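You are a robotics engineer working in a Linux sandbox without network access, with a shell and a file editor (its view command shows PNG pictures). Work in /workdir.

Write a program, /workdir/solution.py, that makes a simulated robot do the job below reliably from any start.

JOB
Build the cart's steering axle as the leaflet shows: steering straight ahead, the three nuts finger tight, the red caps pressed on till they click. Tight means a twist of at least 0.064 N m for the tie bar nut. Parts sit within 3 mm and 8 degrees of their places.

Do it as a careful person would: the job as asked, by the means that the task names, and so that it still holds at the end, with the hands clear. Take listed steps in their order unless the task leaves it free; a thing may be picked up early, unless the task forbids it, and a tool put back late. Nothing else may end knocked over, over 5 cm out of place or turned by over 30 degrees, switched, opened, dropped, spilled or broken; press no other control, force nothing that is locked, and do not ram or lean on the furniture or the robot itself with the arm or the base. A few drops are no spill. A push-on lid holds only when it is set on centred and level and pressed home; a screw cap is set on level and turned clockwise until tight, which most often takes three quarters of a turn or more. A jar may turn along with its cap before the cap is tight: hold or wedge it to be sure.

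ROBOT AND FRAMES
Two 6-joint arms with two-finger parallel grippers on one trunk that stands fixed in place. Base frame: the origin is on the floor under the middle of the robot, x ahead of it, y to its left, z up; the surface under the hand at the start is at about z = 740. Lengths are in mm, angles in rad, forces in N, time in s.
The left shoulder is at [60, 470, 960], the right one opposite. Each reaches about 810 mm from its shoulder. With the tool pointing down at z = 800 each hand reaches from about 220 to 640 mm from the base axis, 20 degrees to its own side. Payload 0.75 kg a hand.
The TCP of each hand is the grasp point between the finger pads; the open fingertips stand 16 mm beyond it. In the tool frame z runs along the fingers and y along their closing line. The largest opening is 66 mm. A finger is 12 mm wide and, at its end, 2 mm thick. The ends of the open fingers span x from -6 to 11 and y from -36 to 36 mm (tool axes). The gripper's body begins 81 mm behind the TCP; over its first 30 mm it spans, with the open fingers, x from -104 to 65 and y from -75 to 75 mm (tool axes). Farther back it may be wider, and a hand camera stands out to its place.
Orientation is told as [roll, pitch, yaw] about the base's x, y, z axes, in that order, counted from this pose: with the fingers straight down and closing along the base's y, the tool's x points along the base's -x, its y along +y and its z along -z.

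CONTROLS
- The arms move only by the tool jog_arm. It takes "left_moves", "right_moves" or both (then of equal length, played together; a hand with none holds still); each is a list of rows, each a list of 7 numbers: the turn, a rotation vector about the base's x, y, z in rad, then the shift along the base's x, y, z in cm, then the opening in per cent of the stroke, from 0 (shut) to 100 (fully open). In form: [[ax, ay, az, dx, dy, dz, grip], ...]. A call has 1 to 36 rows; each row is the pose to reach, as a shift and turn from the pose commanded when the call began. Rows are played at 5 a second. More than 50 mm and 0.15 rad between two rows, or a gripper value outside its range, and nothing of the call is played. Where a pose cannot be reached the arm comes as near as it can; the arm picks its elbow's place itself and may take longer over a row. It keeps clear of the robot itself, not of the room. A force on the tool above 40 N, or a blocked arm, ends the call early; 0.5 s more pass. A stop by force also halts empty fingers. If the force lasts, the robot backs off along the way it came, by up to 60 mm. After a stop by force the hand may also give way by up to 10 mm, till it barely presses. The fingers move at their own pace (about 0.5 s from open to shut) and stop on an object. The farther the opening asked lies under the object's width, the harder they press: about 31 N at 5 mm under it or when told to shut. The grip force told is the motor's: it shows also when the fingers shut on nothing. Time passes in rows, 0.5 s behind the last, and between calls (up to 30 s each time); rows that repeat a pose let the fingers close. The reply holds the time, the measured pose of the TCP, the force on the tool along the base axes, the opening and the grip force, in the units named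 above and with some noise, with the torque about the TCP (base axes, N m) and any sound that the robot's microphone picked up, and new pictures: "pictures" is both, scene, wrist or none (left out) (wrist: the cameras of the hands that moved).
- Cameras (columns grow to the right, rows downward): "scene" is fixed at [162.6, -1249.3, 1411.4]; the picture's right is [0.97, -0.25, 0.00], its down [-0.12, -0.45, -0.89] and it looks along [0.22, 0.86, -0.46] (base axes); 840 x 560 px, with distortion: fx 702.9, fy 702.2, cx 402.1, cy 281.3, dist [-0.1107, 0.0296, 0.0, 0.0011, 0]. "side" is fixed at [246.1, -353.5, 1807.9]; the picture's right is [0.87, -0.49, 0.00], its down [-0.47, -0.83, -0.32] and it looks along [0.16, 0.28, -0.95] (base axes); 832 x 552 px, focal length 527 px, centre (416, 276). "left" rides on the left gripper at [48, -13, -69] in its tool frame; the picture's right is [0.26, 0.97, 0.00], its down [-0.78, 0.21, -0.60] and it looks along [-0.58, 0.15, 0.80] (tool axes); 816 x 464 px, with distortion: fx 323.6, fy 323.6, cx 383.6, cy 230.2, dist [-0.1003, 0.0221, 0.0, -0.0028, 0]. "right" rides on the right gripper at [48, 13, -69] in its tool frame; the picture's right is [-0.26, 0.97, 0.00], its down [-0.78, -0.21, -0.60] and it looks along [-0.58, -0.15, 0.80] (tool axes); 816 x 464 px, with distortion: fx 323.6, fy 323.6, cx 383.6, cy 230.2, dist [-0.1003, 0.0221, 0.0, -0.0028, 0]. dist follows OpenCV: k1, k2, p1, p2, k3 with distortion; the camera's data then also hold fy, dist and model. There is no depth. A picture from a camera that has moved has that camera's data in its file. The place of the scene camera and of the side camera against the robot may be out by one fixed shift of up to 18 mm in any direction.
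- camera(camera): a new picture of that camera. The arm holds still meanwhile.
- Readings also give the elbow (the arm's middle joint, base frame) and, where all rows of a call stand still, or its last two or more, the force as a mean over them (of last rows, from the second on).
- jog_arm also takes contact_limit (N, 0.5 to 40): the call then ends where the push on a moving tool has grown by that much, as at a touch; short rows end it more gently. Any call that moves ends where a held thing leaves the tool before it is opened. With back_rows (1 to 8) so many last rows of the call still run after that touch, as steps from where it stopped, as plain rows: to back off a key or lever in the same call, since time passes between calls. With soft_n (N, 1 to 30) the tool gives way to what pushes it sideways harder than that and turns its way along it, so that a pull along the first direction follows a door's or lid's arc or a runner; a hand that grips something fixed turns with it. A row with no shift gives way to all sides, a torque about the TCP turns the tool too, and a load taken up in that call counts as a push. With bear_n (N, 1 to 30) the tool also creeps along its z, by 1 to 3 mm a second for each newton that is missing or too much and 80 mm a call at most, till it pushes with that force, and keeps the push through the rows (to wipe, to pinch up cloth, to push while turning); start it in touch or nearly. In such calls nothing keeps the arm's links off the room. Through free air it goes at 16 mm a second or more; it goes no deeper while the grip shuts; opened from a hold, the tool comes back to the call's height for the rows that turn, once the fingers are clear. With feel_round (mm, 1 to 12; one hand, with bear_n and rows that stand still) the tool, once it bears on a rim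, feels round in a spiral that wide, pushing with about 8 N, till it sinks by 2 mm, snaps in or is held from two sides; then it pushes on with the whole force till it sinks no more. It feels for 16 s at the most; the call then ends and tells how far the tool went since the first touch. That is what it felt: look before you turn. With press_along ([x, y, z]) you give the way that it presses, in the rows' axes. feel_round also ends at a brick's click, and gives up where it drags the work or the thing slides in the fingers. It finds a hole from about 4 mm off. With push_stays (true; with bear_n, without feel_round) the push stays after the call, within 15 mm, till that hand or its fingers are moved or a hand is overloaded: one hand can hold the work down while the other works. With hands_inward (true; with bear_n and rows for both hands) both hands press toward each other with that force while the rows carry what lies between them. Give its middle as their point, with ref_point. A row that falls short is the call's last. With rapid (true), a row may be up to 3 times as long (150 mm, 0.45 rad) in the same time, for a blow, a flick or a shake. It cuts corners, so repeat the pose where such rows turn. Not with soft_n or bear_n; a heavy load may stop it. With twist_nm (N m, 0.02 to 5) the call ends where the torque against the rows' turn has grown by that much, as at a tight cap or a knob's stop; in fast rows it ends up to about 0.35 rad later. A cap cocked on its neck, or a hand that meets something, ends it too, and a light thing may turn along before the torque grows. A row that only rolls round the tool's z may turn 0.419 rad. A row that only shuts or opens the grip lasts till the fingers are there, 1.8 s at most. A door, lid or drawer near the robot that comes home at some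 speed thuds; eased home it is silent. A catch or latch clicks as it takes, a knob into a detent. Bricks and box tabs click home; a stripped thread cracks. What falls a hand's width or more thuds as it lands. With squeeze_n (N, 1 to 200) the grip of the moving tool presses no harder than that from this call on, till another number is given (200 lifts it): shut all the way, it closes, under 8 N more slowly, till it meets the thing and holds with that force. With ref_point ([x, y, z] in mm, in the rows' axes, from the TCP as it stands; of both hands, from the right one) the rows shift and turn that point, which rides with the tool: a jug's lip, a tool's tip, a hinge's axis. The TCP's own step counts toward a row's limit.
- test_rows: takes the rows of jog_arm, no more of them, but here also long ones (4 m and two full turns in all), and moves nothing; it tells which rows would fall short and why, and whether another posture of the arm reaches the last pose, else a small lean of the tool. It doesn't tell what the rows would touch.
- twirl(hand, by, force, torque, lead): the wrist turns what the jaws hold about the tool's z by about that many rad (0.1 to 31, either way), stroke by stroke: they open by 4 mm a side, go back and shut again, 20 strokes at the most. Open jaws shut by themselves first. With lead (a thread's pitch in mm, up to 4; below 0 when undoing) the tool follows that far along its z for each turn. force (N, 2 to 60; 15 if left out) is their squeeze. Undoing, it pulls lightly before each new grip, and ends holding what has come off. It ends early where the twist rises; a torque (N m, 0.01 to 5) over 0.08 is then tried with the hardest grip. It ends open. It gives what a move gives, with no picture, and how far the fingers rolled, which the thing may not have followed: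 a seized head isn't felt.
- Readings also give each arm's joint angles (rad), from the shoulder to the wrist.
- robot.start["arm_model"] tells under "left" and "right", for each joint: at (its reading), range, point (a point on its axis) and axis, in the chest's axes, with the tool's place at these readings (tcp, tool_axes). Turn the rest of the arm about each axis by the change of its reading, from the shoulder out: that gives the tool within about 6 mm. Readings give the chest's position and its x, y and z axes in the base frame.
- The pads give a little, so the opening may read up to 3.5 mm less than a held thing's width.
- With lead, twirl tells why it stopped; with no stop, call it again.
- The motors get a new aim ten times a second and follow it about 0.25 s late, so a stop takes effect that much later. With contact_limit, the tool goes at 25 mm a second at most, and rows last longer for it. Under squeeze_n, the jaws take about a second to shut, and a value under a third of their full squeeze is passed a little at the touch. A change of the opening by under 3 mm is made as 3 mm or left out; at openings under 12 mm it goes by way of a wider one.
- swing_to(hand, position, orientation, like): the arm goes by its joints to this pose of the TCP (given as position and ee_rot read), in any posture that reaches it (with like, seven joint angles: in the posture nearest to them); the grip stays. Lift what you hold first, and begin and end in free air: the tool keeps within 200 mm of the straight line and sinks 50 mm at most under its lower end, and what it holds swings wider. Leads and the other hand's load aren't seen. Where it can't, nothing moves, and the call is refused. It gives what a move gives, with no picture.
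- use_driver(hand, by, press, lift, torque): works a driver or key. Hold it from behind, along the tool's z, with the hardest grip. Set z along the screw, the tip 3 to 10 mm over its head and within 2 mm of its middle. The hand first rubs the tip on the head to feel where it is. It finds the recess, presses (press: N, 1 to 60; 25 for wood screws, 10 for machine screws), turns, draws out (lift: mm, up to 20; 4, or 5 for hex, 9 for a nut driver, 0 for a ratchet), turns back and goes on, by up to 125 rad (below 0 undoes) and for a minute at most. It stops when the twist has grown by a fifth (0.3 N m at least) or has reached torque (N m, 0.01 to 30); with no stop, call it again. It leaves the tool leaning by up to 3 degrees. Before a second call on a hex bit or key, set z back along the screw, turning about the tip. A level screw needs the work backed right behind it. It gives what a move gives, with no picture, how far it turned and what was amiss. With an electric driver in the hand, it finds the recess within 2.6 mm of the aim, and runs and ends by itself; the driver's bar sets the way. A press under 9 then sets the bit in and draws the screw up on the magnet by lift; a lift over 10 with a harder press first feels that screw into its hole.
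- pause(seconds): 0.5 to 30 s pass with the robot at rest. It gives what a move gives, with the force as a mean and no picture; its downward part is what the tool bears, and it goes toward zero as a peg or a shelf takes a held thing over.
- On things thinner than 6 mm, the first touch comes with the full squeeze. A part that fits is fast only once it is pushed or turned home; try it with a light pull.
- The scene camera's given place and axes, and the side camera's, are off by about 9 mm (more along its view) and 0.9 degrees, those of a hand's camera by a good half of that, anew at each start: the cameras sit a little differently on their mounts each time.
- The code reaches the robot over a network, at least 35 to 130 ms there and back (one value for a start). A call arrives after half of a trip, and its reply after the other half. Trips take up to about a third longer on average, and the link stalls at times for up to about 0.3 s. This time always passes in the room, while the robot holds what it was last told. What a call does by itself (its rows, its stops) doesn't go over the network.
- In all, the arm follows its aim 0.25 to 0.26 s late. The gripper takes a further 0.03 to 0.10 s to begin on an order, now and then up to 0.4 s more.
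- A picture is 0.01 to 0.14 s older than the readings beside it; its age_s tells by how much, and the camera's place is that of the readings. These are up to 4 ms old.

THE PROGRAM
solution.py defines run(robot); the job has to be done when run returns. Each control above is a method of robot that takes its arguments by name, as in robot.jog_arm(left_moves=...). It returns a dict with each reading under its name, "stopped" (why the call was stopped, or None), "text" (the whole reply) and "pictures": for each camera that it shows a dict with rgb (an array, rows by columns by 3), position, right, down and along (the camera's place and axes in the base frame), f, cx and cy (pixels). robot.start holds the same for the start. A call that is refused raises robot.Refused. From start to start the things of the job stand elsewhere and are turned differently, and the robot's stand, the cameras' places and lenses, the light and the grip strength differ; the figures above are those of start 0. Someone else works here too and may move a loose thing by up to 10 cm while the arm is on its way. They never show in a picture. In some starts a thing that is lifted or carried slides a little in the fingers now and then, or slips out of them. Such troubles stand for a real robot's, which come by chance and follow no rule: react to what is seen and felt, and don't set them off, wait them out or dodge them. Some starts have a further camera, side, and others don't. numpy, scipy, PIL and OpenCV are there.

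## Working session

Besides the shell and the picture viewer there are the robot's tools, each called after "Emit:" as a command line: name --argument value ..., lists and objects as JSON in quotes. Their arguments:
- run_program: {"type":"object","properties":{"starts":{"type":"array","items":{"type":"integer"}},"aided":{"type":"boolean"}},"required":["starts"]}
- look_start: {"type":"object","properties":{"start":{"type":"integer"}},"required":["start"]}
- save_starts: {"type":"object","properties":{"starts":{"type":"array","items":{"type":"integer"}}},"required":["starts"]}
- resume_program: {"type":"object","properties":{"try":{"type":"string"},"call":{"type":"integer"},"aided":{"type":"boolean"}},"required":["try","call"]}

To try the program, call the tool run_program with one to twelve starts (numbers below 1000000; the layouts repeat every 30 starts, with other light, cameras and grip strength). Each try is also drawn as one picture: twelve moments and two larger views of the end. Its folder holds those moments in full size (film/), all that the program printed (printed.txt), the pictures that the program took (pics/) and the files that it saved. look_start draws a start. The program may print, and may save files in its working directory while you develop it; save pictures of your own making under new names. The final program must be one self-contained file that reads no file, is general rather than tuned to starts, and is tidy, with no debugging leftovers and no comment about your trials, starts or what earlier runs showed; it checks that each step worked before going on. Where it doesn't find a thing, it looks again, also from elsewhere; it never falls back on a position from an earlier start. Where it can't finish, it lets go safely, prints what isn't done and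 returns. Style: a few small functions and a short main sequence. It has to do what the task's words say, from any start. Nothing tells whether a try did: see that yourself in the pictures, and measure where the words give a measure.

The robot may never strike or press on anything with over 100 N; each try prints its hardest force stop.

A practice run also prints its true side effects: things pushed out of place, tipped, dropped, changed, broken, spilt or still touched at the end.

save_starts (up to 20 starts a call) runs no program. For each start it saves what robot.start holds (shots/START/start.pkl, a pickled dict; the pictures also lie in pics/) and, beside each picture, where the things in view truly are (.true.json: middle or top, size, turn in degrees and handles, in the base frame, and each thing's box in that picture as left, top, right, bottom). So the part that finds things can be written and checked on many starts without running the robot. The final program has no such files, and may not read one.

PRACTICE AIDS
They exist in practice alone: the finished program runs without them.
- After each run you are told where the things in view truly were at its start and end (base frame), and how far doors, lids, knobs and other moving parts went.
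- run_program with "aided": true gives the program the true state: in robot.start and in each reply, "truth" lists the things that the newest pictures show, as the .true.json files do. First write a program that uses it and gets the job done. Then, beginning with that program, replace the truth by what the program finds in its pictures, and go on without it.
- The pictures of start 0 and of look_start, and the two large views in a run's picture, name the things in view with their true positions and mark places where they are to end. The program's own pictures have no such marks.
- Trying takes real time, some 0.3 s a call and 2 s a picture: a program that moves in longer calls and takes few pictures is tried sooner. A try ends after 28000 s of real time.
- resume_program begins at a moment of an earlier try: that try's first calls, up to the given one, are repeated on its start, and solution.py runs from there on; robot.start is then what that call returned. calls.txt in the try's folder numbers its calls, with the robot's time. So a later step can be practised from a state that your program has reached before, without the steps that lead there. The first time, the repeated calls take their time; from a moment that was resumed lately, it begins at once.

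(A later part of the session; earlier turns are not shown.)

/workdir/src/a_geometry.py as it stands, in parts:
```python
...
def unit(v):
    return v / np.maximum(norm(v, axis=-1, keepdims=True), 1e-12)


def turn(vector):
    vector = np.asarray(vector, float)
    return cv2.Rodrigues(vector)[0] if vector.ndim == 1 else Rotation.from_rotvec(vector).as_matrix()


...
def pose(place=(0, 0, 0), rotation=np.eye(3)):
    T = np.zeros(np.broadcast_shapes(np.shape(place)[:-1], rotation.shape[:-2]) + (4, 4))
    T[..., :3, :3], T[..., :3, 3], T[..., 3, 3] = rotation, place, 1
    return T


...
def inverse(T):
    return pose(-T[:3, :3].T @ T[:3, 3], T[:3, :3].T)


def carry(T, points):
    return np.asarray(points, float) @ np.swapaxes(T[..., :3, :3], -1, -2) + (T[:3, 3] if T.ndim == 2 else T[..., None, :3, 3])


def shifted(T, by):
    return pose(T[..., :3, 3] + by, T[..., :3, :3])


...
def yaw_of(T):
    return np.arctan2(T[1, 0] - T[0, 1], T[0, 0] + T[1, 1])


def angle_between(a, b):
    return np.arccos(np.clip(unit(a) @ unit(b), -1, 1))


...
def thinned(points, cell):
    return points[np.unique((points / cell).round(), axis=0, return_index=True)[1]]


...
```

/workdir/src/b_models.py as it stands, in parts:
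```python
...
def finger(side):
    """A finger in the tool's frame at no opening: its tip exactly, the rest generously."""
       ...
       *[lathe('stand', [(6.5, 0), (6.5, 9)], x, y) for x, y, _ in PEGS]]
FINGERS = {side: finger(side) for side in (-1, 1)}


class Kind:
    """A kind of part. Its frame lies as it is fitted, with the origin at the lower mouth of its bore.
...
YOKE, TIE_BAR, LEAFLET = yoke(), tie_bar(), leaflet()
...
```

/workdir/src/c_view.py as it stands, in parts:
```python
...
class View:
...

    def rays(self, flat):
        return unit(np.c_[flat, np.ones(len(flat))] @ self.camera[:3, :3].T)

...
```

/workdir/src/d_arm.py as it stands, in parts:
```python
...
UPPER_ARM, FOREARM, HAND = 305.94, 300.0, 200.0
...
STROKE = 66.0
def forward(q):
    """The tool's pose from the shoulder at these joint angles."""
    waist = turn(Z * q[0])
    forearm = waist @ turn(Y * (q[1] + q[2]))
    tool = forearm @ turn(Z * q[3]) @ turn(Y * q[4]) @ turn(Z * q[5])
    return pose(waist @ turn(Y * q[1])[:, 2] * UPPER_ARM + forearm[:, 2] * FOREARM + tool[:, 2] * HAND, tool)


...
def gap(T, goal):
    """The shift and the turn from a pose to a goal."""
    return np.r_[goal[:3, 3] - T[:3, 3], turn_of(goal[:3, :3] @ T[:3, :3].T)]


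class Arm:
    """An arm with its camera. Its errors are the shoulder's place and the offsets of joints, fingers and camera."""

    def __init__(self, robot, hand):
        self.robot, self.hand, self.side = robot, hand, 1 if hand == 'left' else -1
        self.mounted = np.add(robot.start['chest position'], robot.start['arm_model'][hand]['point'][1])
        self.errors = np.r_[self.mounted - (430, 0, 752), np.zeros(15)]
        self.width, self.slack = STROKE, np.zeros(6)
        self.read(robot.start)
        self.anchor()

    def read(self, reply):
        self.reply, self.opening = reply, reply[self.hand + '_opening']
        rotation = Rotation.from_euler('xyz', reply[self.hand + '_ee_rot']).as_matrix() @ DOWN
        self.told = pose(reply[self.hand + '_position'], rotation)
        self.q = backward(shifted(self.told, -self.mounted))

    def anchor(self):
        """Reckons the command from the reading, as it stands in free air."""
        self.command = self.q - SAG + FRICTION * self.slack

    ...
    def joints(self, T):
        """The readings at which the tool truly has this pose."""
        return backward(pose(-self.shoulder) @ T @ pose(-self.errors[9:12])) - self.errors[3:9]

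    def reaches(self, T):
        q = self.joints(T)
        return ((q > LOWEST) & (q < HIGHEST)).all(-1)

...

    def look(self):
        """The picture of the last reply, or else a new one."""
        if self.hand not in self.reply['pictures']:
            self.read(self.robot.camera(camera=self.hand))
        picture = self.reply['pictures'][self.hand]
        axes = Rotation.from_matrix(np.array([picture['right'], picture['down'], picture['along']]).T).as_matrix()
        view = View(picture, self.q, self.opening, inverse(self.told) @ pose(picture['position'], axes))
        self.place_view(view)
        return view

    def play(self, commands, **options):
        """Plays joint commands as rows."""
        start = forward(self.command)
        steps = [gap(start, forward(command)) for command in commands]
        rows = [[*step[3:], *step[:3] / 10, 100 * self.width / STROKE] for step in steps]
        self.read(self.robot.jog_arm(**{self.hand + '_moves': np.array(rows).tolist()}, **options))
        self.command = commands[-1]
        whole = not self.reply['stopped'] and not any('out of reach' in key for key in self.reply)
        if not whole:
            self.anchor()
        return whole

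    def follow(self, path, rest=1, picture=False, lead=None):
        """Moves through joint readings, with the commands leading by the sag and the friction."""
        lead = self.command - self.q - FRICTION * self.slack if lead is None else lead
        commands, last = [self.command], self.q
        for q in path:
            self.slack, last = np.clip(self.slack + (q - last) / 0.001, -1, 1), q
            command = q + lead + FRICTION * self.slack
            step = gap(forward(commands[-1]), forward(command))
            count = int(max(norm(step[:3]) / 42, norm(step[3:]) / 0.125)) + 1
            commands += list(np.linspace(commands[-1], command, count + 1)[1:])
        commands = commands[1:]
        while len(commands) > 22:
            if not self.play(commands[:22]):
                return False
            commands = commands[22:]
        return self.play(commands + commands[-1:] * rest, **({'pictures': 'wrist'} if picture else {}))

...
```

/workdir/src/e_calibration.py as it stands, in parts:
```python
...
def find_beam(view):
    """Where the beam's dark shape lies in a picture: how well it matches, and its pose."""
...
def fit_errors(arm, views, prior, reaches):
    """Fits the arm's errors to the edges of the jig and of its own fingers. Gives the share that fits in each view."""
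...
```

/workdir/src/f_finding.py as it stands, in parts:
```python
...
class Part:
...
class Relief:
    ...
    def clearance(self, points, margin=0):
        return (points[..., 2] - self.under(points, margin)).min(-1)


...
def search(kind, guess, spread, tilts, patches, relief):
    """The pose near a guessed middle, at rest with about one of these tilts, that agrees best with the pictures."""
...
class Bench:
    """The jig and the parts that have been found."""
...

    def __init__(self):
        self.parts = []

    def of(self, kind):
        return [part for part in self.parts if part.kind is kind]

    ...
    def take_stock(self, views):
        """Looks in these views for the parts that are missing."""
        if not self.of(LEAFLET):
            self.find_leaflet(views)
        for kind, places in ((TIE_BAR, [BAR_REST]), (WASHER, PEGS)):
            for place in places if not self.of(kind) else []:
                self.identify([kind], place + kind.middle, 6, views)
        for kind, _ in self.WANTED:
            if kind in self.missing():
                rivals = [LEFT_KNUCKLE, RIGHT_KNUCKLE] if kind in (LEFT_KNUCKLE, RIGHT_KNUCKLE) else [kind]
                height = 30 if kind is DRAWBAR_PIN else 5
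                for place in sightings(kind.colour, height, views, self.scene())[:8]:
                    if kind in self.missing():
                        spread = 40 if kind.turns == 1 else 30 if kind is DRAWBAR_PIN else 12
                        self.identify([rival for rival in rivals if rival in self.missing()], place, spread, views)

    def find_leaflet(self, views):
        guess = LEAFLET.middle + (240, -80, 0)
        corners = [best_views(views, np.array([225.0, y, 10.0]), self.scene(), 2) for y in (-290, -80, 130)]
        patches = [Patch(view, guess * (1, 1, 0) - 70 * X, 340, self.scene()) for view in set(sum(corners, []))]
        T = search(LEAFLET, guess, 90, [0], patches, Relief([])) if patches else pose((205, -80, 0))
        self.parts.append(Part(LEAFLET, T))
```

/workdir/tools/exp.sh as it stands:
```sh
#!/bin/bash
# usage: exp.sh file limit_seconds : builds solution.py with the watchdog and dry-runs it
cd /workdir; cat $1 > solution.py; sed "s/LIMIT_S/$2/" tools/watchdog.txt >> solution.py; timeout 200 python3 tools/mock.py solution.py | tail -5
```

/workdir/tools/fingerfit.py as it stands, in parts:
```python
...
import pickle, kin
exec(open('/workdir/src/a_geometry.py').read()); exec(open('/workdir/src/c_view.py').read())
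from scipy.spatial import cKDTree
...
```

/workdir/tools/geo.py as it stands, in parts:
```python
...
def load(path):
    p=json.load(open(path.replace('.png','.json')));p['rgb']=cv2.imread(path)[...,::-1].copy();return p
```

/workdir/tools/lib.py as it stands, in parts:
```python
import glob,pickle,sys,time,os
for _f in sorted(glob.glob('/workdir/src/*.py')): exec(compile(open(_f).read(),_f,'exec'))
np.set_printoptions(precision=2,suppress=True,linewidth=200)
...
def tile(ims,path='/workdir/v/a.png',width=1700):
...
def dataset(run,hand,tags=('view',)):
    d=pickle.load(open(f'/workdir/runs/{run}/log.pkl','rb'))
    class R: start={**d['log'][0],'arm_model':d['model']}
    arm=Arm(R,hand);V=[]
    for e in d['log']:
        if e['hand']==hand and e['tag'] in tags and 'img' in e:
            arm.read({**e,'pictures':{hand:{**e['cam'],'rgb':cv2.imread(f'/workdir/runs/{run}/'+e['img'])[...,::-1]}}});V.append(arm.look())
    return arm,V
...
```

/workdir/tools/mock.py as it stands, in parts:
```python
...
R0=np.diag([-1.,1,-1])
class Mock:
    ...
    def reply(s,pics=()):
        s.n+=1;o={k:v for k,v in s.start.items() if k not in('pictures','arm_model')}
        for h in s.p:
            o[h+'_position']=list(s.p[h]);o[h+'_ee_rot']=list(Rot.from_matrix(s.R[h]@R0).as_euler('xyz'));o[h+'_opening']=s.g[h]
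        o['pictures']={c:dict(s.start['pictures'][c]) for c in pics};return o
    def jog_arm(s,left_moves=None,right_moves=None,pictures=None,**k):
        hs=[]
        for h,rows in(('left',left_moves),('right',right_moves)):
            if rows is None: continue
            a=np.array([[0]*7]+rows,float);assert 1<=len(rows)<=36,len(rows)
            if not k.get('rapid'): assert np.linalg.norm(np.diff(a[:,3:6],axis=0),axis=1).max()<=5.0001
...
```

```bash
cd /workdir && python3 - <<'E'
import re
s=open('src/d_arm.py').read()
s=s.replace('''    """The tool's pose from the shoulder at these joint angles."""
    waist = turn(Z * q[0])
    forearm = waist @ turn(Y * (q[1] + q[2]))
    tool = forearm @ turn(Z * q[3]) @ turn(Y * q[4]) @ turn(Z * q[5])
    return pose(waist @ turn(Y * q[1])[:, 2] * UPPER_ARM + forearm[:, 2] * FOREARM + tool[:, 2] * HAND, tool)
''','''    """The tool's pose from the shoulder at one set of joint angles, or at many."""
    waist, lift, bend, twist, pitch, roll = q.T[..., None]
    upper = turn(Z * waist) @ turn(Y * lift)
    forearm = upper @ turn(Y * bend)
    tool = forearm @ turn(Z * twist) @ turn(Y * pitch) @ turn(Z * roll)
    return pose(upper[..., 2] * UPPER_ARM + forearm[..., 2] * FOREARM + tool[..., 2] * HAND, tool)
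''')
s=s.replace('''        self.width, self.slack = STROKE, np.zeros(6)
''','''        self.width, self.slack, self.parked = STROKE, np.zeros(6), False
        self.load, self.held = None, None
''')
s=s.replace('''        self.read(robot.start)
        self.anchor()
''','''        self.read(robot.start)
        self.anchor()
        self.mount = self.look().mount
''')
s=s.replace('''    def look(self):
''','''    def hand_points(self, width=None):
        """Points on the outside of the hand and of what it holds, in the tool's frame."""
        points = hand_points(self.width if width is None else width)
        return points if self.load is None else np.vstack([points, carry(self.held, self.load.kind.skin)])

    def look(self):
''')
s=s.replace('''class Arm:''','''def hand_points(width):
    """Points on the outside of a hand that is this far open, in the tool's frame."""
    return np.vstack([BODY_SKIN] + [(FINGER_SKIN + Y * width / 2) * (1, side, 1) for side in FINGERS])


class Arm:''')
s=s.replace("        self.command = commands[-1]\n","        self.command, self.parked = commands[-1], False\n")
open('src/d_arm.py','w').write(s)
s=open('src/b_models.py').read()
s=s.replace('''FINGERS = {side: finger(side) for side in (-1, 1)}
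''','''FINGERS = {side: finger(side) for side in (-1, 1)}
FINGER_SKIN = np.vstack([thinned(solid.samples[0], cell) for solid, cell in zip(FINGERS[1], (4, 10, 12))])
BODY_SKIN = np.mgrid[-104:65:7j, -75:75:7j, -81:-150:2j].reshape(3, -1).T
''')
open('src/b_models.py','w').write(s)
s=open('src/f_finding.py').read()
s=s.replace('''    def __init__(self):
        self.parts = []
''','''    def __init__(self, arms):
        self.arms, self.views = arms, []
        self.parts = [Part(LEAFLET, pose((205, -80, 0)))]
''')
s=s.replace('''        if not self.of(LEAFLET):
            self.find_leaflet(views)
''','')
open('src/f_finding.py','w').write(s)
E
cat > src/g_moving.py <<'E'

# ---------------------------------------------------------------- moving about and looking

RAISE = np.array([0, -1.0, 0, 0, 1.0, 0])
PARKING = pose((250, 0, -10), DOWN)


class Trouble(Exception):
    """A step did not go as it should."""


def travel(bench, arm, goal, picture=False):
    """Takes the tool to a pose, over everything that stands between, once the other arm is out of the way."""
    for other in bench.arms:
        if other is not arm and not other.parked:
            park(bench, other)
    hop(bench, arm, goal, picture)


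def hop(bench, arm, goal, picture=False):
    relief, points = bench.relief(arm.load), arm.hand_points()
    way = np.linspace(arm.q, arm.joints(goal), 30)
    for lift in np.arange(0, 0.5, 0.02):
        if relief.clearance(carry(arm.tool(way + lift * RAISE), points), 9).min() > 16:
            break
    if not arm.follow([way[0] + lift * RAISE, way[-1] + lift * RAISE, way[-1]] if lift else [way[-1]], picture=picture):
        raise Trouble(f'the {arm.hand} arm was stopped on its way')


def park(bench, arm):
    hop(bench, arm, shifted(PARKING, arm.shoulder))
    arm.parked = True


def look_at(bench, arm, place, distance, earlier=(), floor=45):
    """A picture of a place, with the hand turned otherwise than for the earlier ones."""
    bearing = np.arctan2(*(place - arm.shoulder)[1::-1])
    angles = np.mgrid[bearing:bearing + 1, -0.6:0.31:0.15, -1.6:1.61:0.2].reshape(3, -1).T
    rotations = np.tile(Rotation.from_euler('ZYZ', angles).as_matrix() @ DOWN, (4, 1, 1))
    sights, further = rotations @ unit(np.array([-0.25, 0.1 * arm.side, 0.96])), np.repeat([1, 1.15, 1.35, 1.7], len(angles))
    tools = pose(place - sights * (distance * further)[:, None] - rotations @ arm.mount[:3, 3], rotations)
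    cost = 4 * further - 2 * -sights[:, 2] + 0.1 * norm(arm.joints(tools) - arm.q, axis=1)
    for view in earlier:
        apart = Rotation.from_matrix(rotations @ view.tool[:3, :3].T).magnitude()
        cost += np.exp(-apart / 0.5) + np.exp(-np.arccos(np.clip(sights @ unit(place - view.eye), -1, 1)) / 0.3)
    clear = bench.relief(arm.load).clearance(carry(tools, arm.hand_points()), 18) > floor
    cost[~(clear & arm.reaches(tools))] = np.inf
    if np.isinf(cost.min()):
        raise Trouble(f'the {arm.hand} hand cannot look at {place.round()}')
    travel(bench, arm, tools[cost.argmin()], picture=True)
    return arm.look()


def find_jig(bench, arm):
    """Places the arm roughly against the jig. Gives a view of the beam and what was known of the arm's errors before."""
    views, found = [], []
    for x, y in ((0, 0), (0, 40), (-60, 0), (60, 0), (0, -80), (0, 100)):
        views.append(look_at(bench, arm, np.array([x, y * arm.side, 0.0]), 320, views, 70))
        found.append((*find_beam(views[-1]), views[-1]))
        score, beam_pose, view = max(found, key=lambda entry: entry[0])
        if score > 0.6 or (score > 0.45 and len(views) > 2):
            prior = arm.errors - np.r_[beam_pose[:3, 3], np.zeros(15)]
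            arm.errors[:3] = carry(inverse(beam_pose), arm.shoulder)
            arm.errors[3] -= yaw_of(beam_pose)
            return view, prior
    raise Trouble(f'the {arm.hand} camera does not find the beam')


def calibrate(bench, arm):
    """Learns the arm's errors from views of the jig, which then go on over this arm's half of the table."""
    view, prior = find_jig(bench, arm)
    views = [view]
    fit_errors(arm, views, prior, (20, 12, 7, 4))
    for x, y, distance in SURVEY:
        place = np.array([x, y * arm.side, 0.0])
        views.append(look_at(bench, arm, place, distance, [view for view in views if view.aims_near(place)]))
        fit_errors(arm, views, prior, (20, 12, 7, 4) if len(views) < 5 else (10, 5))
    if np.median(fit_errors(arm, views, prior, (3, 2.5))) < 0.4:
        raise Trouble(f"the {arm.hand} camera's pictures do not fit the jig")
    bench.views += views


SURVEY = [(0, 60, 280), (0, 100, 240), (40, 40, 260), (0, 130, 180), (0, 85, 180), (130, 150, 260), (-90, 160, 240), (-90, 180, 240),
          (140, 260, 260), (150, 400, 280), (120, 420, 280), (-60, 400, 260), (-60, 380, 260)]
E
python3 - <<'E'
s=open('/workdir/src/c_view.py').read()
s=s.replace('''    def rays(self, flat):''','''    def aims_near(self, place):
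        return angle_between(place - self.eye, self.tool[:3, :3] @ (-0.25, 0, 0.96)) < 0.45

    def rays(self, flat):''')
open('/workdir/src/c_view.py','w').write(s)
E
cat > tools/hooks.py <<'E'

# ================= development hooks =================
import pickle as _pk, io as _io, base64 as _b64, zlib as _zl, time as _tm, traceback as _tb
np.set_printoptions(precision=2, suppress=True, linewidth=200)
LOG = dict(views=[], calls=[], events=[])
CALLS = [CALL0]
class Counted:
    def __init__(s, r): s._r = r; s.start = r.start; s.Refused = r.Refused
    def __getattr__(s, n):
        f = getattr(s._r, n)
        def g(**k):
            o = f(**k); CALLS[0] += 1
            LOG['calls'].append((CALLS[0], n, k, {a: b for a, b in o.items() if a not in ('pictures',)}))
            if o.get('stopped') or any('out of reach' in a for a in o): say('CALL', n, o.get('stopped'), [a for a in o if 'out of reach' in a])
            for a in o:
                if 'sound' in a or 'heard' in a: say('SOUND', a, o[a])
            return o
        return g
def say(*a): print(f'[{CALLS[0]}]', *a, flush=True)
_look0 = Arm.look
def _look(s):
    v = _look0(s); v.call, v.hand = CALLS[0], s.hand; LOG['views'].append(v); return v
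Arm.look = _look
KINDS = {k.name: k for k in list(globals().values()) if isinstance(k, Kind)}
class _P(_pk.Pickler):
    def __init__(s, f, light): super().__init__(f); s.light = light
    def persistent_id(s, o):
        if isinstance(o, Kind): return ('kind', o.name)
        if isinstance(o, Counted): return ('robot',)
        if isinstance(o, View): return ('view', {k: v for k, v in o.__dict__.items() if k not in ('rgb', 'smooth', 'signals', 'fingers')})
        if isinstance(o, Arm): return ('arm', {k: v for k, v in o.__dict__.items() if k not in ('robot', 'reply', 'load')})
        if isinstance(o, Part): return ('part', dict(o.__dict__))
        if isinstance(o, Bench): return ('bench', dict(parts=o.parts, arms=o.arms, load=[o.parts.index(a.load) if a.load else None for a in o.arms]))
def dumps(o):
    f = _io.BytesIO(); _P(f, True).dump(o); return f.getvalue()
def loads(b, robot=None, folder=None):
    class U(_pk.Unpickler):
        def persistent_load(s, p):
            if p[0] == 'kind': return KINDS[p[1]]
            if p[0] == 'robot': return robot
            o = object.__new__(dict(view=View, arm=Arm, part=Part, bench=Bench)[p[0]]); o.__dict__.update(p[1])
            if p[0] == 'arm':
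                o.robot, o.load = robot, None
                if robot: o.read(robot.start)
            if p[0] == 'bench':
                o.views = []
                for a, i in zip(o.arms, o.load): a.load = None if i is None else o.parts[i]
            if p[0] == 'view':
                o.signals = {}; o.fingers = [(FINGERS[side], o.tool @ pose(Y * side * o.opening / 2)) for side in FINGERS]
                o.__class__ = LazyView; o.folder = folder
            return o
    return U(_io.BytesIO(b)).load()
class LazyView(View):
    def __getattr__(s, n):
        if n not in ('rgb', 'smooth'): raise AttributeError(n)
        s.rgb = cv2.imread(f'{s.folder}/pics/{s.call:03d}_{s.hand}.png')[..., ::-1].copy(); s.smooth = cv2.GaussianBlur(s.rgb, (0, 0), 0.9)
        return s.__dict__[n]
def mark(bench, name):
    say('MARK', name); open(f'state_{CALLS[0]:04d}.pkl', 'wb').write(dumps(bench))
def event(*a): LOG['events'].append(dumps((CALLS[0], *a)))
def resumed(robot): return loads(_zl.decompress(_b64.b64decode(STATE)), robot)
_inner_run = run
def run(robot):
    try: _inner_run(Counted(robot))
    except BaseException: _tb.print_exc()
    finally: open('log.pkl', 'wb').write(dumps(LOG))
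E
cat > tools/build.py <<'E'
"""usage: build.py [limit_s] [extra.py] [state_file] | build.py final"""
import sys,glob,re,base64,zlib
src=''.join(open(f).read() for f in sorted(glob.glob('/workdir/src/*.py')))
a=sys.argv[1:]
if a[:1]==['final']:
    src='\n'.join(l for l in src.split('\n') if not l.rstrip().endswith('# dev'))
else:
    for f in a[1:]:
        if f.endswith('.py'): src+='\n'+open(f).read()
    st=[f for f in a if f.endswith('.pkl')]
    call=int(re.search(r'state_(\d+)',st[0]).group(1)) if st else 0
    src+=open('/workdir/tools/hooks.py').read().replace('CALL0',str(call))
    src+='STATE = %r\n'%(base64.b64encode(zlib.compress(open(st[0],'rb').read())) if st else None)
    src+=open('/workdir/tools/watchdog.txt').read().replace('LIMIT_S',a[0])
    print('resume at',call)
compile(src,'solution.py','exec');open('/workdir/solution.py','w').write(src)
E
cat > tools/x_survey.py <<'E'
def run(robot):
    bench = Bench([Arm(robot, 'right'), Arm(robot, 'left')])
    for arm in bench.arms:
        calibrate(bench, arm); say(arm.hand, arm.errors * np.r_[1,1,1,[1e3]*6,[1]*6,[1e3]*3])
    park(bench, bench.arms[1])
    event('survey', bench.views)
    mark(bench, 'surveyed')
E
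cat >> tools/lib.py <<'E'
def run(robot): pass
exec(open('/workdir/tools/hooks.py').read().replace('CALL0','0'))
def folder(r): return glob.glob(f'/workdir/runs/{r}*')[0]
def getlog(r):
    f=folder(r);L=loads(open(f+'/log.pkl','rb').read(),None,f);L['events']=[loads(e,None,f) for e in L['events']];return L
def getstate(r,n=None):
    f=folder(r);return loads(open(f+f'/state_{n:04d}.pkl' if n else sorted(glob.glob(f+'/state_*'))[0],'rb').read(),None,f)
def surveyed(r): return [e[2] for e in getlog(r)['events'] if e[1]=='survey'][0]
E
python3 - <<'E'
exec(open('/workdir/tools/lib.py').read())
sys.path.insert(0,'/workdir/tools');import mock
r=mock.Mock();B=Bench([Arm(r,'right'),Arm(r,'left')])
for arm in B.arms:
  for off in ((0,50,0),(50,0,0),(-50,-50,0)):
    arm.errors[:3]=arm.mounted-(430,0,752)-np.array(off)*(1,-arm.side,1)
    V=[]
    for x,y,d in [(0,0,320),(0,40,320),(-60,0,320)]+SURVEY:
        p=np.array([x,y*arm.side,0.]);t=time.time();v=look_at(B,arm,p,d,[v for v in V if v.aims_near(p)]);V.append(v)
        if off[0]==50: print(arm.hand,p,d,norm(v.eye-p).round(),v.q,v.tool[:3,3].round(),r.n,round(time.time()-t,2))
E
```

```text
right [0. 0. 0.] 320 407.0 [ 0.86  0.84  0.66 -0.01  1.48 -0.17] [-55. -47. 232.] 19 0.05
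right [  0. -40.   0.] 320 398.0 [ 0.73  0.75  0.8   0.02  1.4  -1.67] [ -15. -103.  242.] 20 0.05
right [-60.   0.   0.] 320 382.0 [0.98 0.98 0.44 0.01 1.63 1.46] [-104.    3.  226.] 22 0.05
right [  0. -60.   0.] 280 395.0 [ 0.73  0.73  0.96 -0.02  1.25 -1.64] [ -15. -109.  205.] 24 0.05
right [   0. -100.    0.] 240 392.0 [ 0.7   0.98  0.69  0.01  1.5  -1.62] [  -1. -116.  151.] 25 0.05
right [ 40. -40.   0.] 260 420.0 [ 0.72  1.01  0.54  0.    1.43 -1.63] [ 22. -79. 176.] 26 0.05
right [   0. -130.    0.] 180 392.0 [ 0.68  0.94  0.88 -0.    1.31 -1.59] [  -0. -130.  114.] 27 0.05
right [  0. -85.   0.] 180 393.0 [ 0.75  1.09  0.66  0.    1.4  -1.6 ] [ -8. -86.  93.] 28 0.05
right [ 130. -150.    0.] 260 473.0 [ 0.5   1.01  0.51 -0.    1.45 -1.42] [ 101. -187.  190.] 29 0.05
right [ -90. -160.    0.] 240 358.0 [ 0.74  0.97  0.71 -0.01  1.77 -1.42] [ -57. -141.  157.] 30 0.05
right [ -90. -180.    0.] 240 361.0 [ 0.7   0.9   0.84 -0.    1.7  -1.42] [ -54. -164.  157.] 31 0.05
right [ 140. -260.    0.] 260 500.0 [ 0.32  0.86  0.82  0.01  1.3  -1.63] [ 112. -290.  179.] 32 0.05
right [ 150. -400.    0.] 280 564.0 [ 0.09  1.01  0.5  -0.01  1.66 -1.44] [ 130. -423.  186.] 33 0.05
right [ 120. -420.    0.] 280 557.0 [ 0.06  0.82  0.78  0.    1.53 -1.44] [ 106. -440.  210.] 34 0.05
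right [ -60. -400.    0.] 260 465.0 [ 0.19  0.62  1.24 -0.01  1.6  -0.8 ] [ -24. -396.  180.] 35 0.05
right [ -60. -380.    0.] 260 453.0 [ 0.24  0.62  1.25  0.    1.57 -0.81] [ -26. -375.  178.] 36 0.05Traceback (most recent call last):
  File "<stdin>", line 9, in <module>
  File "/workdir/src/g_moving.py", line 50, in look_at
    travel(bench, arm, tools[cost.argmin()], picture=True)
    ~~~~~~^^^^^^^^^^^^^^^^^^^^^^^^^^^^^^^^^^^^^^^^^^^^^^^^
  File "/workdir/src/g_moving.py", line 17, in travel
    hop(bench, arm, goal, picture)
    ~~~^^^^^^^^^^^^^^^^^^^^^^^^^^^
  File "/workdir/src/g_moving.py", line 26, in hop
    if not arm.follow([way[0] + lift * RAISE, way[-1] + lift * RAISE, way[-1]] if lift else [way[-1]], picture=picture):
           ~~~~~~~~~~^^^^^^^^^^^^^^^^^^^^^^^^^^^^^^^^^^^^^^^^^^^^^^^^^^^^^^^^^^^^^^^^^^^^^^^^^^^^^^^^^^^^^^^^^^^^^^^^^^
  File "/workdir/src/d_arm.py", line 137, in follow
    return self.play(commands + commands[-1:] * rest, **({'pictures': 'wrist'} if picture else {}))
           ~~~~~~~~~^^^^^^^^^^^^^^^^^^^^^^^^^^^^^^^^^^^^^^^^^^^^^^^^^^^^^^^^^^^^^^^^^^^^^^^^^^^^^^^
  File "/workdir/src/d_arm.py", line 115, in play
    self.read(self.robot.jog_arm(**{self.hand + '_moves': np.array(rows).tolist()}, **options))
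              ~~~~~~~~~~~~~~~~~~^^^^^^^^^^^^^^^^^^^^^^^^^^^^^^^^^^^^^^^^^^^^^^^^^^^^^^^^^^^^^^
  File "/workdir/tools/mock.py", line 21, in jog_arm
    if not k.get('rapid'): assert np.linalg.norm(np.diff(a[:,3:6],axis=0),axis=1).max()<=5.0001
                                  ^^^^^^^^^^^^^^^^^^^^^^^^^^^^^^^^^^^^^^^^^^^^^^^^^^^^^^^^^^^^^
AssertionError
```

```bash
cd /workdir && python3 - <<'E'
s=open('src/d_arm.py').read()
s=s.replace('''            step = gap(forward(commands[-1]), forward(command))
            count = int(max(norm(step[:3]) / 42, norm(step[3:]) / 0.125)) + 1
''','''            poses = forward(np.linspace(commands[-1], command, 7))
            steps = 6 * np.array([gap(a, b) for a, b in zip(poses, poses[1:])])
            count = int(max(norm(steps[:, :3], axis=1).max() / 45, norm(steps[:, 3:], axis=1).max() / 0.135)) + 1
''')
open('src/d_arm.py','w').write(s)
s=open('tools/mock.py').read()
s=s.replace("o['pictures']={c:dict(s.start['pictures'][c]) for c in pics};return o","""o['pictures']={c:dict(s.start['pictures'][c]) for c in pics}
        for c,p in o['pictures'].items():
            D=s.R[c]@(Rot.from_euler('xyz',s.start[c+'_ee_rot']).as_matrix()@R0).T
            p['position']=s.p[c]+D@(np.array(p['position'])-s.start[c+'_position'])
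            for k in('right','down','along'): p[k]=D@p[k]
        return o""")
open('tools/mock.py','w').write(s)
E
python3 - <<'E'
exec(open('/workdir/tools/lib.py').read())
sys.path.insert(0,'/workdir/tools');import mock
r=mock.Mock();B=Bench([Arm(r,'right'),Arm(r,'left')])
for arm in B.arms:
  for off in ((0,50,0),(50,0,0),(-50,-50,0)):
    arm.errors[:3]=arm.mounted-(430,0,752)-np.array(off)*(1,-arm.side,1)
    V=[]
    for x,y,d in [(0,0,320),(0,40,320),(-60,0,320)]+SURVEY:
        p=np.array([x,y*arm.side,0.]);t=time.time();v=look_at(B,arm,p,d,[v for v in V if v.aims_near(p)]);V.append(v)
        if off[0]==50: print(arm.hand,p,d,norm(v.eye-p).round(),v.q,v.tool[:3,3].round(),r.n,round(time.time()-t,2))
E
```

```text
right [0. 0. 0.] 320 315.0 [ 0.9   0.82  0.74 -0.    1.29  1.65] [-57. -16. 228.] 20 0.05
right [  0. -40.   0.] 320 330.0 [ 0.75  0.72  0.86 -0.02  1.38 -1.44] [ -23. -106.  241.] 21 0.05
right [-60.   0.   0.] 320 320.0 [ 0.98  0.52  1.25 -0.02  1.1   0.27] [-138.  -58.  220.] 22 0.05
right [  0. -60.   0.] 280 280.0 [ 0.76  0.41  1.65 -0.02  0.61 -0.79] [ -72. -143.  168.] 23 0.05
right [   0. -100.    0.] 240 235.0 [0.74 1.01 0.62 0.03 1.55 0.39] [-19. -93. 153.] 24 0.05
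right [ 40. -40.   0.] 260 261.0 [ 0.72  0.98  0.61 -0.    1.36 -1.63] [ 25. -80. 177.] 25 0.05
right [   0. -130.    0.] 180 181.0 [0.68 0.63 1.54 0.01 0.55 0.81] [ -24. -149.  102.] 26 0.06
right [  0. -85.   0.] 180 171.0 [0.73 1.15 0.55 0.02 1.45 1.58] [  5. -81.  93.] 27 0.06
right [ 130. -150.    0.] 260 270.0 [ 0.55  0.86  0.81 -0.01  1.16  1.63] [  84. -159.  187.] 28 0.05
right [ -90. -160.    0.] 240 239.0 [0.78 0.82 0.95 0.   1.52 1.63] [ -75. -127.  156.] 29 0.05
right [ -90. -180.    0.] 240 238.0 [ 0.76  0.37  1.68 -0.04  0.94  0.26] [-122. -194.  157.] 30 0.05
right [ 140. -260.    0.] 260 253.0 [ 0.32  0.85  0.86  0.01  1.26 -1.65] [ 111. -290.  169.] 31 0.05
right [ 150. -400.    0.] 280 281.0 [ 0.09  0.99  0.51 -0.01  1.65 -1.44] [ 131. -423.  200.] 32 0.05
right [ 120. -420.    0.] 280 291.0 [0.14 0.89 0.65 0.01 1.62 0.64] [ 108. -394.  210.] 33 0.05
right [ -60. -400.    0.] 260 257.0 [ 0.22  0.61  1.27 -0.01  1.55  0.03] [ -27. -381.  175.] 34 0.05
right [ -60. -380.    0.] 260 259.0 [ 0.19  0.1   1.96  0.01  0.9  -1.44] [ -97. -405.  175.] 35 0.06
left [0. 0. 0.] 320 315.0 [-0.9   0.82  0.74  0.    1.29 -1.65] [-56.  16. 229.] 73 0.05
left [ 0. 40.  0.] 320 330.0 [-0.75  0.71  0.86  0.02  1.38  1.44] [-24. 106. 242.] 74 0.05
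left [-60.   0.   0.] 320 320.0 [-0.98  0.52  1.25  0.02  1.1  -0.27] [-138.   58.  221.] 75 0.05
left [ 0. 60.  0.] 280 280.0 [-0.76  0.41  1.65  0.02  0.61  0.79] [-74. 143. 170.] 76 0.05
left [  0. 100.   0.] 240 235.0 [-0.74  1.02  0.61 -0.04  1.56 -0.39] [-18.  92. 155.] 77 0.05
left [40. 40.  0.] 260 261.0 [-0.72  0.97  0.61  0.    1.36  1.63] [ 24.  80. 179.] 78 0.05
left [  0. 130.   0.] 180 182.0 [-0.68  0.63  1.54 -0.01  0.55 -0.81] [-25. 149. 104.] 79 0.05
left [ 0. 85.  0.] 180 171.0 [-0.73  1.16  0.53 -0.02  1.46 -1.58] [ 6. 81. 94.] 80 0.06
left [130. 150.   0.] 260 270.0 [-0.55  0.86  0.81  0.01  1.16 -1.63] [ 84. 159. 188.] 81 0.05
left [-90. 160.   0.] 240 239.0 [-0.78  0.83  0.95 -0.    1.52 -1.63] [-73. 127. 157.] 82 0.05
left [-90. 180.   0.] 240 238.0 [-0.77  0.37  1.68  0.04  0.94 -0.26] [-122.  193.  158.] 83 0.05
left [140. 260.   0.] 260 253.0 [-0.32  0.85  0.87 -0.01  1.26  1.64] [110. 290. 171.] 84 0.05
left [150. 400.   0.] 280 281.0 [-0.09  0.98  0.51  0.01  1.65  1.44] [131. 422. 201.] 85 0.05
left [120. 420.   0.] 280 291.0 [-0.14  0.89  0.64 -0.01  1.63 -0.64] [109. 393. 211.] 86 0.05
left [-60. 400.   0.] 260 257.0 [-0.23  0.61  1.27  0.01  1.56 -0.03] [-26. 381. 176.] 87 0.05
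left [-60. 380.   0.] 260 259.0 [-0.2   0.09  1.97 -0.01  0.91  1.44] [-98. 405. 176.] 88 0.05
```

```bash
cd /workdir && python3 tools/build.py 900 tools/x_survey.py
```

```text
resume at 0
```

Emit:
run_program --starts '[0,4,7,15,23,24]'

```text
start 0: the program ran to its end; ended at 116 s after 34 calls; force stops 0; side effects: none; picture: runs/008_start0/film.png
truly, at the start (base frame, mm): left steering knuckle middle [553.0, 240.0, 768.0], turned 54.0 degrees; right steering knuckle middle [601.0, -301.0, 768.0], turned 23.0 degrees; steering yoke middle [551.0, -456.0, 768.0], turned 80.0 degrees; steering tie bar middle [581.0, -50.0, 768.0], turned -90.0 degrees; thrust collar middle [397.0, 170.0, 756.0], turned 20.0 degrees; link spacer middle [361.0, 127.0, 757.0], turned -2.0 degrees; tie bar washer middle [385.0, -282.0, 762.0], turned -90.0 degrees; thrust collar middle [304.0, 253.0, 756.0], turned 137.0 degrees; link spacer middle [392.0, 262.0, 757.0], turned 93.0 degrees; tie bar washer middle [385.0, -334.0, 762.0], turned -90.0 degrees; thrust collar middle [315.0, 322.0, 756.0], turned -114.0 degrees; link spacer middle [433.0, 384.0, 748.0], turned 178.0 degrees; tie bar washer middle [385.0, -386.0, 762.0], turned -90.0 degrees; drawbar pin middle [286.0, -177.0, 762.0], turned -132.0 degrees; tie bar nut middle [410.0, -542.0, 744.0], turned 70.0 degrees; kingpin cap middle [527.0, 36.0, 759.0], turned -104.0 degrees
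truly, at the end (base frame, mm): left steering knuckle middle [553.0, 240.0, 768.0], turned 54.0 degrees; right steering knuckle middle [601.0, -301.0, 768.0], turned 23.0 degrees; steering yoke middle [551.0, -456.0, 768.0], turned 80.0 degrees; steering tie bar middle [581.0, -50.0, 768.0], turned -90.0 degrees; thrust collar middle [397.0, 170.0, 756.0], turned 20.0 degrees; link spacer middle [361.0, 127.0, 757.0], turned -2.0 degrees; tie bar washer middle [385.0, -282.0, 762.0], turned -90.0 degrees; thrust collar middle [304.0, 253.0, 756.0], turned 137.0 degrees; link spacer middle [392.0, 262.0, 757.0], turned 93.0 degrees; tie bar washer middle [385.0, -334.0, 762.0], turned -90.0 degrees; thrust collar middle [315.0, 322.0, 756.0], turned -114.0 degrees; link spacer middle [433.0, 384.0, 748.0], turned 178.0 degrees; tie bar washer middle [385.0, -386.0, 762.0], turned -90.0 degrees; drawbar pin middle [286.0, -177.0, 762.0], turned -132.0 degrees; tie bar nut middle [410.0, -542.0, 744.0], turned 70.0 degrees; kingpin cap middle [527.0, 36.0, 759.0], turned -104.0 degrees
[15] right [-370.48 -420.51  208.33   16.42    5.98   -2.23  -42.62  -13.58  -79.29    0.4     0.68   -0.76   -0.57   -3.05    8.26    0.4    -0.17   19.55]
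[33] left [-368.85  517.36  208.22  -17.36    5.13   -4.68   56.78   -2.47   -0.63    0.36   -0.17   -0.17   -3.14   -1.49   -7.7     4.43    2.62    6.57]
[34] MARK surveyed
real s 116 cpu s 14

start 4: the program ran to its end; ended at 112 s after 34 calls; force stops 0; side effects: none; picture: runs/008_start4/film.png
truly, at the start (base frame, mm): left steering knuckle middle [536.0, 244.0, 768.0], turned -90.0 degrees; right steering knuckle middle [577.0, -351.0, 768.0], turned 9.0 degrees; steering yoke middle [441.0, -492.0, 763.0], turned -76.0 degrees; steering tie bar middle [581.0, -50.0, 768.0], turned -90.0 degrees; thrust collar middle [339.0, 272.0, 756.0], turned -26.0 degrees; link spacer middle [309.0, 218.0, 757.0], turned 149.0 degrees; tie bar washer middle [385.0, -282.0, 762.0], turned -90.0 degrees; thrust collar middle [477.0, 175.0, 756.0], turned 3.0 degrees; link spacer middle [547.0, 160.0, 757.0], turned -85.0 degrees; tie bar washer middle [385.0, -334.0, 762.0], turned -90.0 degrees; thrust collar middle [415.0, 297.0, 756.0], turned 101.0 degrees; link spacer middle [279.0, 145.0, 745.0], turned -146.0 degrees; tie bar washer middle [385.0, -386.0, 762.0], turned -90.0 degrees; drawbar pin middle [283.0, -248.0, 762.0], turned -74.0 degrees; tie bar nut middle [275.0, -325.0, 744.0], turned -31.0 degrees; kingpin cap middle [263.0, 87.0, 747.0], turned -26.0 degrees
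truly, at the end (base frame, mm): left steering knuckle middle [536.0, 244.0, 768.0], turned -90.0 degrees; right steering knuckle middle [577.0, -351.0, 768.0], turned 9.0 degrees; steering yoke middle [441.0, -492.0, 763.0], turned -76.0 degrees; steering tie bar middle [581.0, -50.0, 768.0], turned -90.0 degrees; thrust collar middle [339.0, 272.0, 756.0], turned -26.0 degrees; link spacer middle [309.0, 218.0, 757.0], turned 149.0 degrees; tie bar washer middle [385.0, -282.0, 762.0], turned -90.0 degrees; thrust collar middle [477.0, 175.0, 756.0], turned 3.0 degrees; link spacer middle [547.0, 160.0, 757.0], turned -85.0 degrees; tie bar washer middle [385.0, -334.0, 762.0], turned -90.0 degrees; thrust collar middle [415.0, 297.0, 756.0], turned 101.0 degrees; link spacer middle [279.0, 145.0, 745.0], turned -146.0 degrees; tie bar washer middle [385.0, -386.0, 762.0], turned -90.0 degrees; drawbar pin middle [283.0, -248.0, 762.0], turned -74.0 degrees; tie bar nut middle [275.0, -325.0, 744.0], turned -31.0 degrees; kingpin cap middle [263.0, 87.0, 747.0], turned -26.0 degrees
[15] right [-367.14 -419.3   208.63    0.47    7.08   -3.12   -0.8     4.27  -51.78    0.     -0.42   -0.88    0.58   -3.35    5.73   -9.85   15.15  -17.81]
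[33] left [-372.6   518.72  206.95  -11.01   -2.72    1.09   34.17  -22.14  -13.71   -0.18   -0.11    0.3     0.33    6.77    5.98   -6.77   -3.8    10.05]
[34] MARK surveyed
real s 112 cpu s 13

start 7: the program ran to its end; ended at 115 s after 37 calls; force stops 0; side effects: none; picture: runs/008_start7/film.png
truly, at the start (base frame, mm): left steering knuckle middle [539.0, 251.0, 768.0], turned -117.0 degrees; right steering knuckle middle [565.0, -326.0, 768.0], turned -133.0 degrees; steering yoke middle [445.0, -518.0, 756.0], turned 74.0 degrees; steering tie bar middle [581.0, -50.0, 768.0], turned -90.0 degrees; thrust collar middle [540.0, -70.0, 756.0], turned -6.0 degrees; link spacer middle [266.0, 282.0, 745.0], turned 155.0 degrees; tie bar washer middle [385.0, -282.0, 762.0], turned -90.0 degrees; thrust collar middle [527.0, 151.0, 756.0], turned -137.0 degrees; link spacer middle [416.0, 290.0, 757.0], turned 124.0 degrees; tie bar washer middle [385.0, -334.0, 762.0], turned -90.0 degrees; thrust collar middle [297.0, 336.0, 756.0], turned -158.0 degrees; link spacer middle [345.0, 357.0, 757.0], turned 22.0 degrees; tie bar washer middle [385.0, -386.0, 762.0], turned -90.0 degrees; drawbar pin middle [432.0, -280.0, 774.0], turned 171.0 degrees; tie bar nut middle [344.0, -341.0, 756.0], turned 25.0 degrees; kingpin cap middle [630.0, 124.0, 751.0], turned -101.0 degrees
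truly, at the end (base frame, mm): left steering knuckle middle [539.0, 251.0, 768.0], turned -117.0 degrees; right steering knuckle middle [565.0, -326.0, 768.0], turned -133.0 degrees; steering yoke middle [445.0, -518.0, 756.0], turned 74.0 degrees; steering tie bar middle [581.0, -50.0, 768.0], turned -90.0 degrees; thrust collar middle [540.0, -70.0, 756.0], turned -6.0 degrees; link spacer middle [266.0, 282.0, 745.0], turned 155.0 degrees; tie bar washer middle [385.0, -282.0, 762.0], turned -90.0 degrees; thrust collar middle [527.0, 151.0, 756.0], turned -137.0 degrees; link spacer middle [416.0, 290.0, 757.0], turned 124.0 degrees; tie bar washer middle [385.0, -334.0, 762.0], turned -90.0 degrees; thrust collar middle [297.0, 336.0, 756.0], turned -158.0 degrees; link spacer middle [345.0, 357.0, 757.0], turned 22.0 degrees; tie bar washer middle [385.0, -386.0, 762.0], turned -90.0 degrees; drawbar pin middle [432.0, -280.0, 774.0], turned 171.0 degrees; tie bar nut middle [344.0, -341.0, 756.0], turned 25.0 degrees; kingpin cap middle [630.0, 124.0, 751.0], turned -101.0 degrees
[18] right [-371.2  -421.32  209.54    1.37    5.91   -2.32   -5.8   -15.84   50.38   -0.6     0.75   -0.74    0.33   -0.77   -0.29    9.57    0.72  -15.77]
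[36] left [-374.11  519.59  206.88    9.43   -3.51   -3.2   -19.94  -19.93  -34.      0.31    0.15   -0.13    0.41    0.39    8.01    4.15  -10.12   -0.72]
[37] MARK surveyed
real s 117 cpu s 14

start 15: the program ran to its end; ended at 124 s after 37 calls; force stops 0; side effects: none; picture: runs/008_start15/film.png
truly, at the start (base frame, mm): left steering knuckle middle [569.0, 181.0, 768.0], turned 144.0 degrees; right steering knuckle middle [599.0, -393.0, 769.0], turned 108.0 degrees; steering yoke middle [388.0, -571.0, 763.0], turned 130.0 degrees; steering tie bar middle [581.0, -100.0, 768.0], turned -90.0 degrees; thrust collar middle [529.0, 6.0, 756.0], turned -5.0 degrees; link spacer middle [502.0, 70.0, 757.0], turned -110.0 degrees; tie bar washer middle [385.0, -332.0, 762.0], turned -90.0 degrees; thrust collar middle [417.0, 135.0, 756.0], turned -163.0 degrees; link spacer middle [445.0, 217.0, 757.0], turned 58.0 degrees; tie bar washer middle [385.0, -384.0, 762.0], turned -90.0 degrees; thrust collar middle [492.0, 275.0, 756.0], turned -179.0 degrees; link spacer middle [411.0, 316.0, 757.0], turned -104.0 degrees; tie bar washer middle [385.0, -436.0, 762.0], turned -90.0 degrees; drawbar pin middle [503.0, -284.0, 774.0], turned 165.0 degrees; tie bar nut middle [442.0, -404.0, 756.0], turned -20.0 degrees; kingpin cap middle [305.0, 78.0, 759.0], turned 19.0 degrees
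truly, at the end (base frame, mm): left steering knuckle middle [569.0, 181.0, 768.0], turned 144.0 degrees; right steering knuckle middle [599.0, -393.0, 769.0], turned 108.0 degrees; steering yoke middle [388.0, -571.0, 763.0], turned 130.0 degrees; steering tie bar middle [581.0, -100.0, 768.0], turned -90.0 degrees; thrust collar middle [529.0, 6.0, 756.0], turned -5.0 degrees; link spacer middle [502.0, 70.0, 757.0], turned -110.0 degrees; tie bar washer middle [385.0, -332.0, 762.0], turned -90.0 degrees; thrust collar middle [417.0, 135.0, 756.0], turned -163.0 degrees; link spacer middle [445.0, 217.0, 757.0], turned 58.0 degrees; tie bar washer middle [385.0, -384.0, 762.0], turned -90.0 degrees; thrust collar middle [492.0, 275.0, 756.0], turned -179.0 degrees; link spacer middle [411.0, 316.0, 757.0], turned -104.0 degrees; tie bar washer middle [385.0, -436.0, 762.0], turned -90.0 degrees; drawbar pin middle [503.0, -284.0, 774.0], turned 165.0 degrees; tie bar nut middle [442.0, -404.0, 756.0], turned -20.0 degrees; kingpin cap middle [305.0, 78.0, 759.0], turned 19.0 degrees
[15] right [-376.75 -367.22  205.82   11.2     1.56   -5.48  -40.54  -28.94   20.47   -0.51   -0.4    -0.72    2.38   -3.84    8.75    4.88   -3.16  -10.35]
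[36] left [-369.79  571.56  210.32   14.26   -4.06    8.24  -43.29  -17.4   -26.82    0.39   -0.13    0.52    1.66   -1.27    0.02   -1.6   -11.99    4.07]
[37] MARK surveyed
real s 124 cpu s 14

start 23: the program ran to its end; ended at 122 s after 37 calls; force stops 0; side effects: none; picture: runs/008_start23/film.png
truly, at the start (base frame, mm): left steering knuckle middle [471.0, 296.0, 768.0], turned -90.0 degrees; right steering knuckle middle [434.0, -255.0, 768.0], turned 49.0 degrees; steering yoke middle [451.0, -385.0, 768.0], turned -90.0 degrees; steering tie bar middle [531.0, 0.0, 768.0], turned -90.0 degrees; thrust collar middle [458.0, 220.0, 756.0], turned 71.0 degrees; link spacer middle [262.0, 274.0, 757.0], turned -180.0 degrees; tie bar washer middle [335.0, -232.0, 762.0], turned -90.0 degrees; thrust collar middle [295.0, -7.0, 756.0], turned 68.0 degrees; link spacer middle [291.0, 49.0, 757.0], turned -55.0 degrees; tie bar washer middle [335.0, -284.0, 762.0], turned -90.0 degrees; thrust collar middle [422.0, 403.0, 756.0], turned -159.0 degrees; link spacer middle [380.0, 439.0, 745.0], turned 171.0 degrees; tie bar washer middle [335.0, -336.0, 762.0], turned -90.0 degrees; drawbar pin middle [231.0, -142.0, 762.0], turned -11.0 degrees; tie bar nut middle [555.0, -234.0, 756.0], turned -165.0 degrees; kingpin cap middle [397.0, 313.0, 759.0], turned -98.0 degrees
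truly, at the end (base frame, mm): left steering knuckle middle [471.0, 296.0, 768.0], turned -90.0 degrees; right steering knuckle middle [434.0, -255.0, 768.0], turned 49.0 degrees; steering yoke middle [451.0, -385.0, 768.0], turned -90.0 degrees; steering tie bar middle [531.0, 0.0, 768.0], turned -90.0 degrees; thrust collar middle [458.0, 220.0, 756.0], turned 71.0 degrees; link spacer middle [262.0, 274.0, 757.0], turned -180.0 degrees; tie bar washer middle [335.0, -232.0, 762.0], turned -90.0 degrees; thrust collar middle [295.0, -7.0, 756.0], turned 68.0 degrees; link spacer middle [291.0, 49.0, 757.0], turned -55.0 degrees; tie bar washer middle [335.0, -284.0, 762.0], turned -90.0 degrees; thrust collar middle [422.0, 403.0, 756.0], turned -159.0 degrees; link spacer middle [380.0, 439.0, 745.0], turned 171.0 degrees; tie bar washer middle [335.0, -336.0, 762.0], turned -90.0 degrees; drawbar pin middle [231.0, -142.0, 762.0], turned -11.0 degrees; tie bar nut middle [555.0, -234.0, 756.0], turned -165.0 degrees; kingpin cap middle [397.0, 313.0, 759.0], turned -98.0 degrees
[18] right [-315.43 -466.97  209.12   18.57   10.31   -3.18  -61.07    3.08   69.28    1.21    0.76   -1.88    1.59   -2.6     3.24   -5.22   12.39  -12.48]
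[36] left [-323.91  471.89  207.99   20.24   -3.05   -3.32  -57.08  -18.31   11.38   -0.15   -0.03   -0.04    1.26    2.73   -4.61   -4.09    0.72    4.15]
[37] MARK surveyed
real s 120 cpu s 14

start 24: the program ran to its end; ended at 129 s after 39 calls; force stops 0; side effects: none; picture: runs/008_start24/film.png
truly, at the start (base frame, mm): left steering knuckle middle [627.0, 222.0, 768.0], turned 151.0 degrees; right steering knuckle middle [697.0, -333.0, 758.0], turned -80.0 degrees; steering yoke middle [542.0, -460.0, 768.0], turned 90.0 degrees; steering tie bar middle [631.0, -50.0, 768.0], turned -90.0 degrees; thrust collar middle [581.0, 72.0, 756.0], turned 66.0 degrees; link spacer middle [548.0, 3.0, 757.0], turned 162.0 degrees; tie bar washer middle [435.0, -282.0, 762.0], turned -90.0 degrees; thrust collar middle [566.0, 116.0, 756.0], turned 17.0 degrees; link spacer middle [431.0, 174.0, 757.0], turned -53.0 degrees; tie bar washer middle [435.0, -334.0, 762.0], turned -90.0 degrees; thrust collar middle [524.0, 366.0, 756.0], turned 149.0 degrees; link spacer middle [328.0, 123.0, 745.0], turned 61.0 degrees; tie bar washer middle [435.0, -386.0, 762.0], turned -90.0 degrees; drawbar pin middle [440.0, -245.0, 774.0], turned -33.0 degrees; tie bar nut middle [393.0, -387.0, 756.0], turned -105.0 degrees; kingpin cap middle [371.0, 286.0, 759.0], turned 163.0 degrees
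truly, at the end (base frame, mm): left steering knuckle middle [627.0, 222.0, 768.0], turned 151.0 degrees; right steering knuckle middle [697.0, -333.0, 758.0], turned -80.0 degrees; steering yoke middle [542.0, -460.0, 768.0], turned 90.0 degrees; steering tie bar middle [631.0, -50.0, 768.0], turned -90.0 degrees; thrust collar middle [581.0, 72.0, 756.0], turned 66.0 degrees; link spacer middle [548.0, 3.0, 757.0], turned 162.0 degrees; tie bar washer middle [435.0, -282.0, 762.0], turned -90.0 degrees; thrust collar middle [566.0, 116.0, 756.0], turned 17.0 degrees; link spacer middle [431.0, 174.0, 757.0], turned -53.0 degrees; tie bar washer middle [435.0, -334.0, 762.0], turned -90.0 degrees; thrust collar middle [524.0, 366.0, 756.0], turned 149.0 degrees; link spacer middle [328.0, 123.0, 745.0], turned 61.0 degrees; tie bar washer middle [435.0, -386.0, 762.0], turned -90.0 degrees; drawbar pin middle [440.0, -245.0, 774.0], turned -33.0 degrees; tie bar nut middle [393.0, -387.0, 756.0], turned -105.0 degrees; kingpin cap middle [371.0, 286.0, 759.0], turned 163.0 degrees
[18] right [-424.93 -420.45  207.83    9.58    7.63   -7.78  -31.65  -30.27  -28.72    1.01    0.9    -0.76   -6.38   -0.72   -8.16    0.73    5.84   14.53]
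[38] left [-421.78  520.12  206.22    2.68   -4.04   -4.51   -7.39   -8.48   51.76    0.59    0.01    0.39    2.21    1.07  -14.46   -1.89   -3.5     0.68]
[39] MARK surveyed
real s 126 cpu s 14
```

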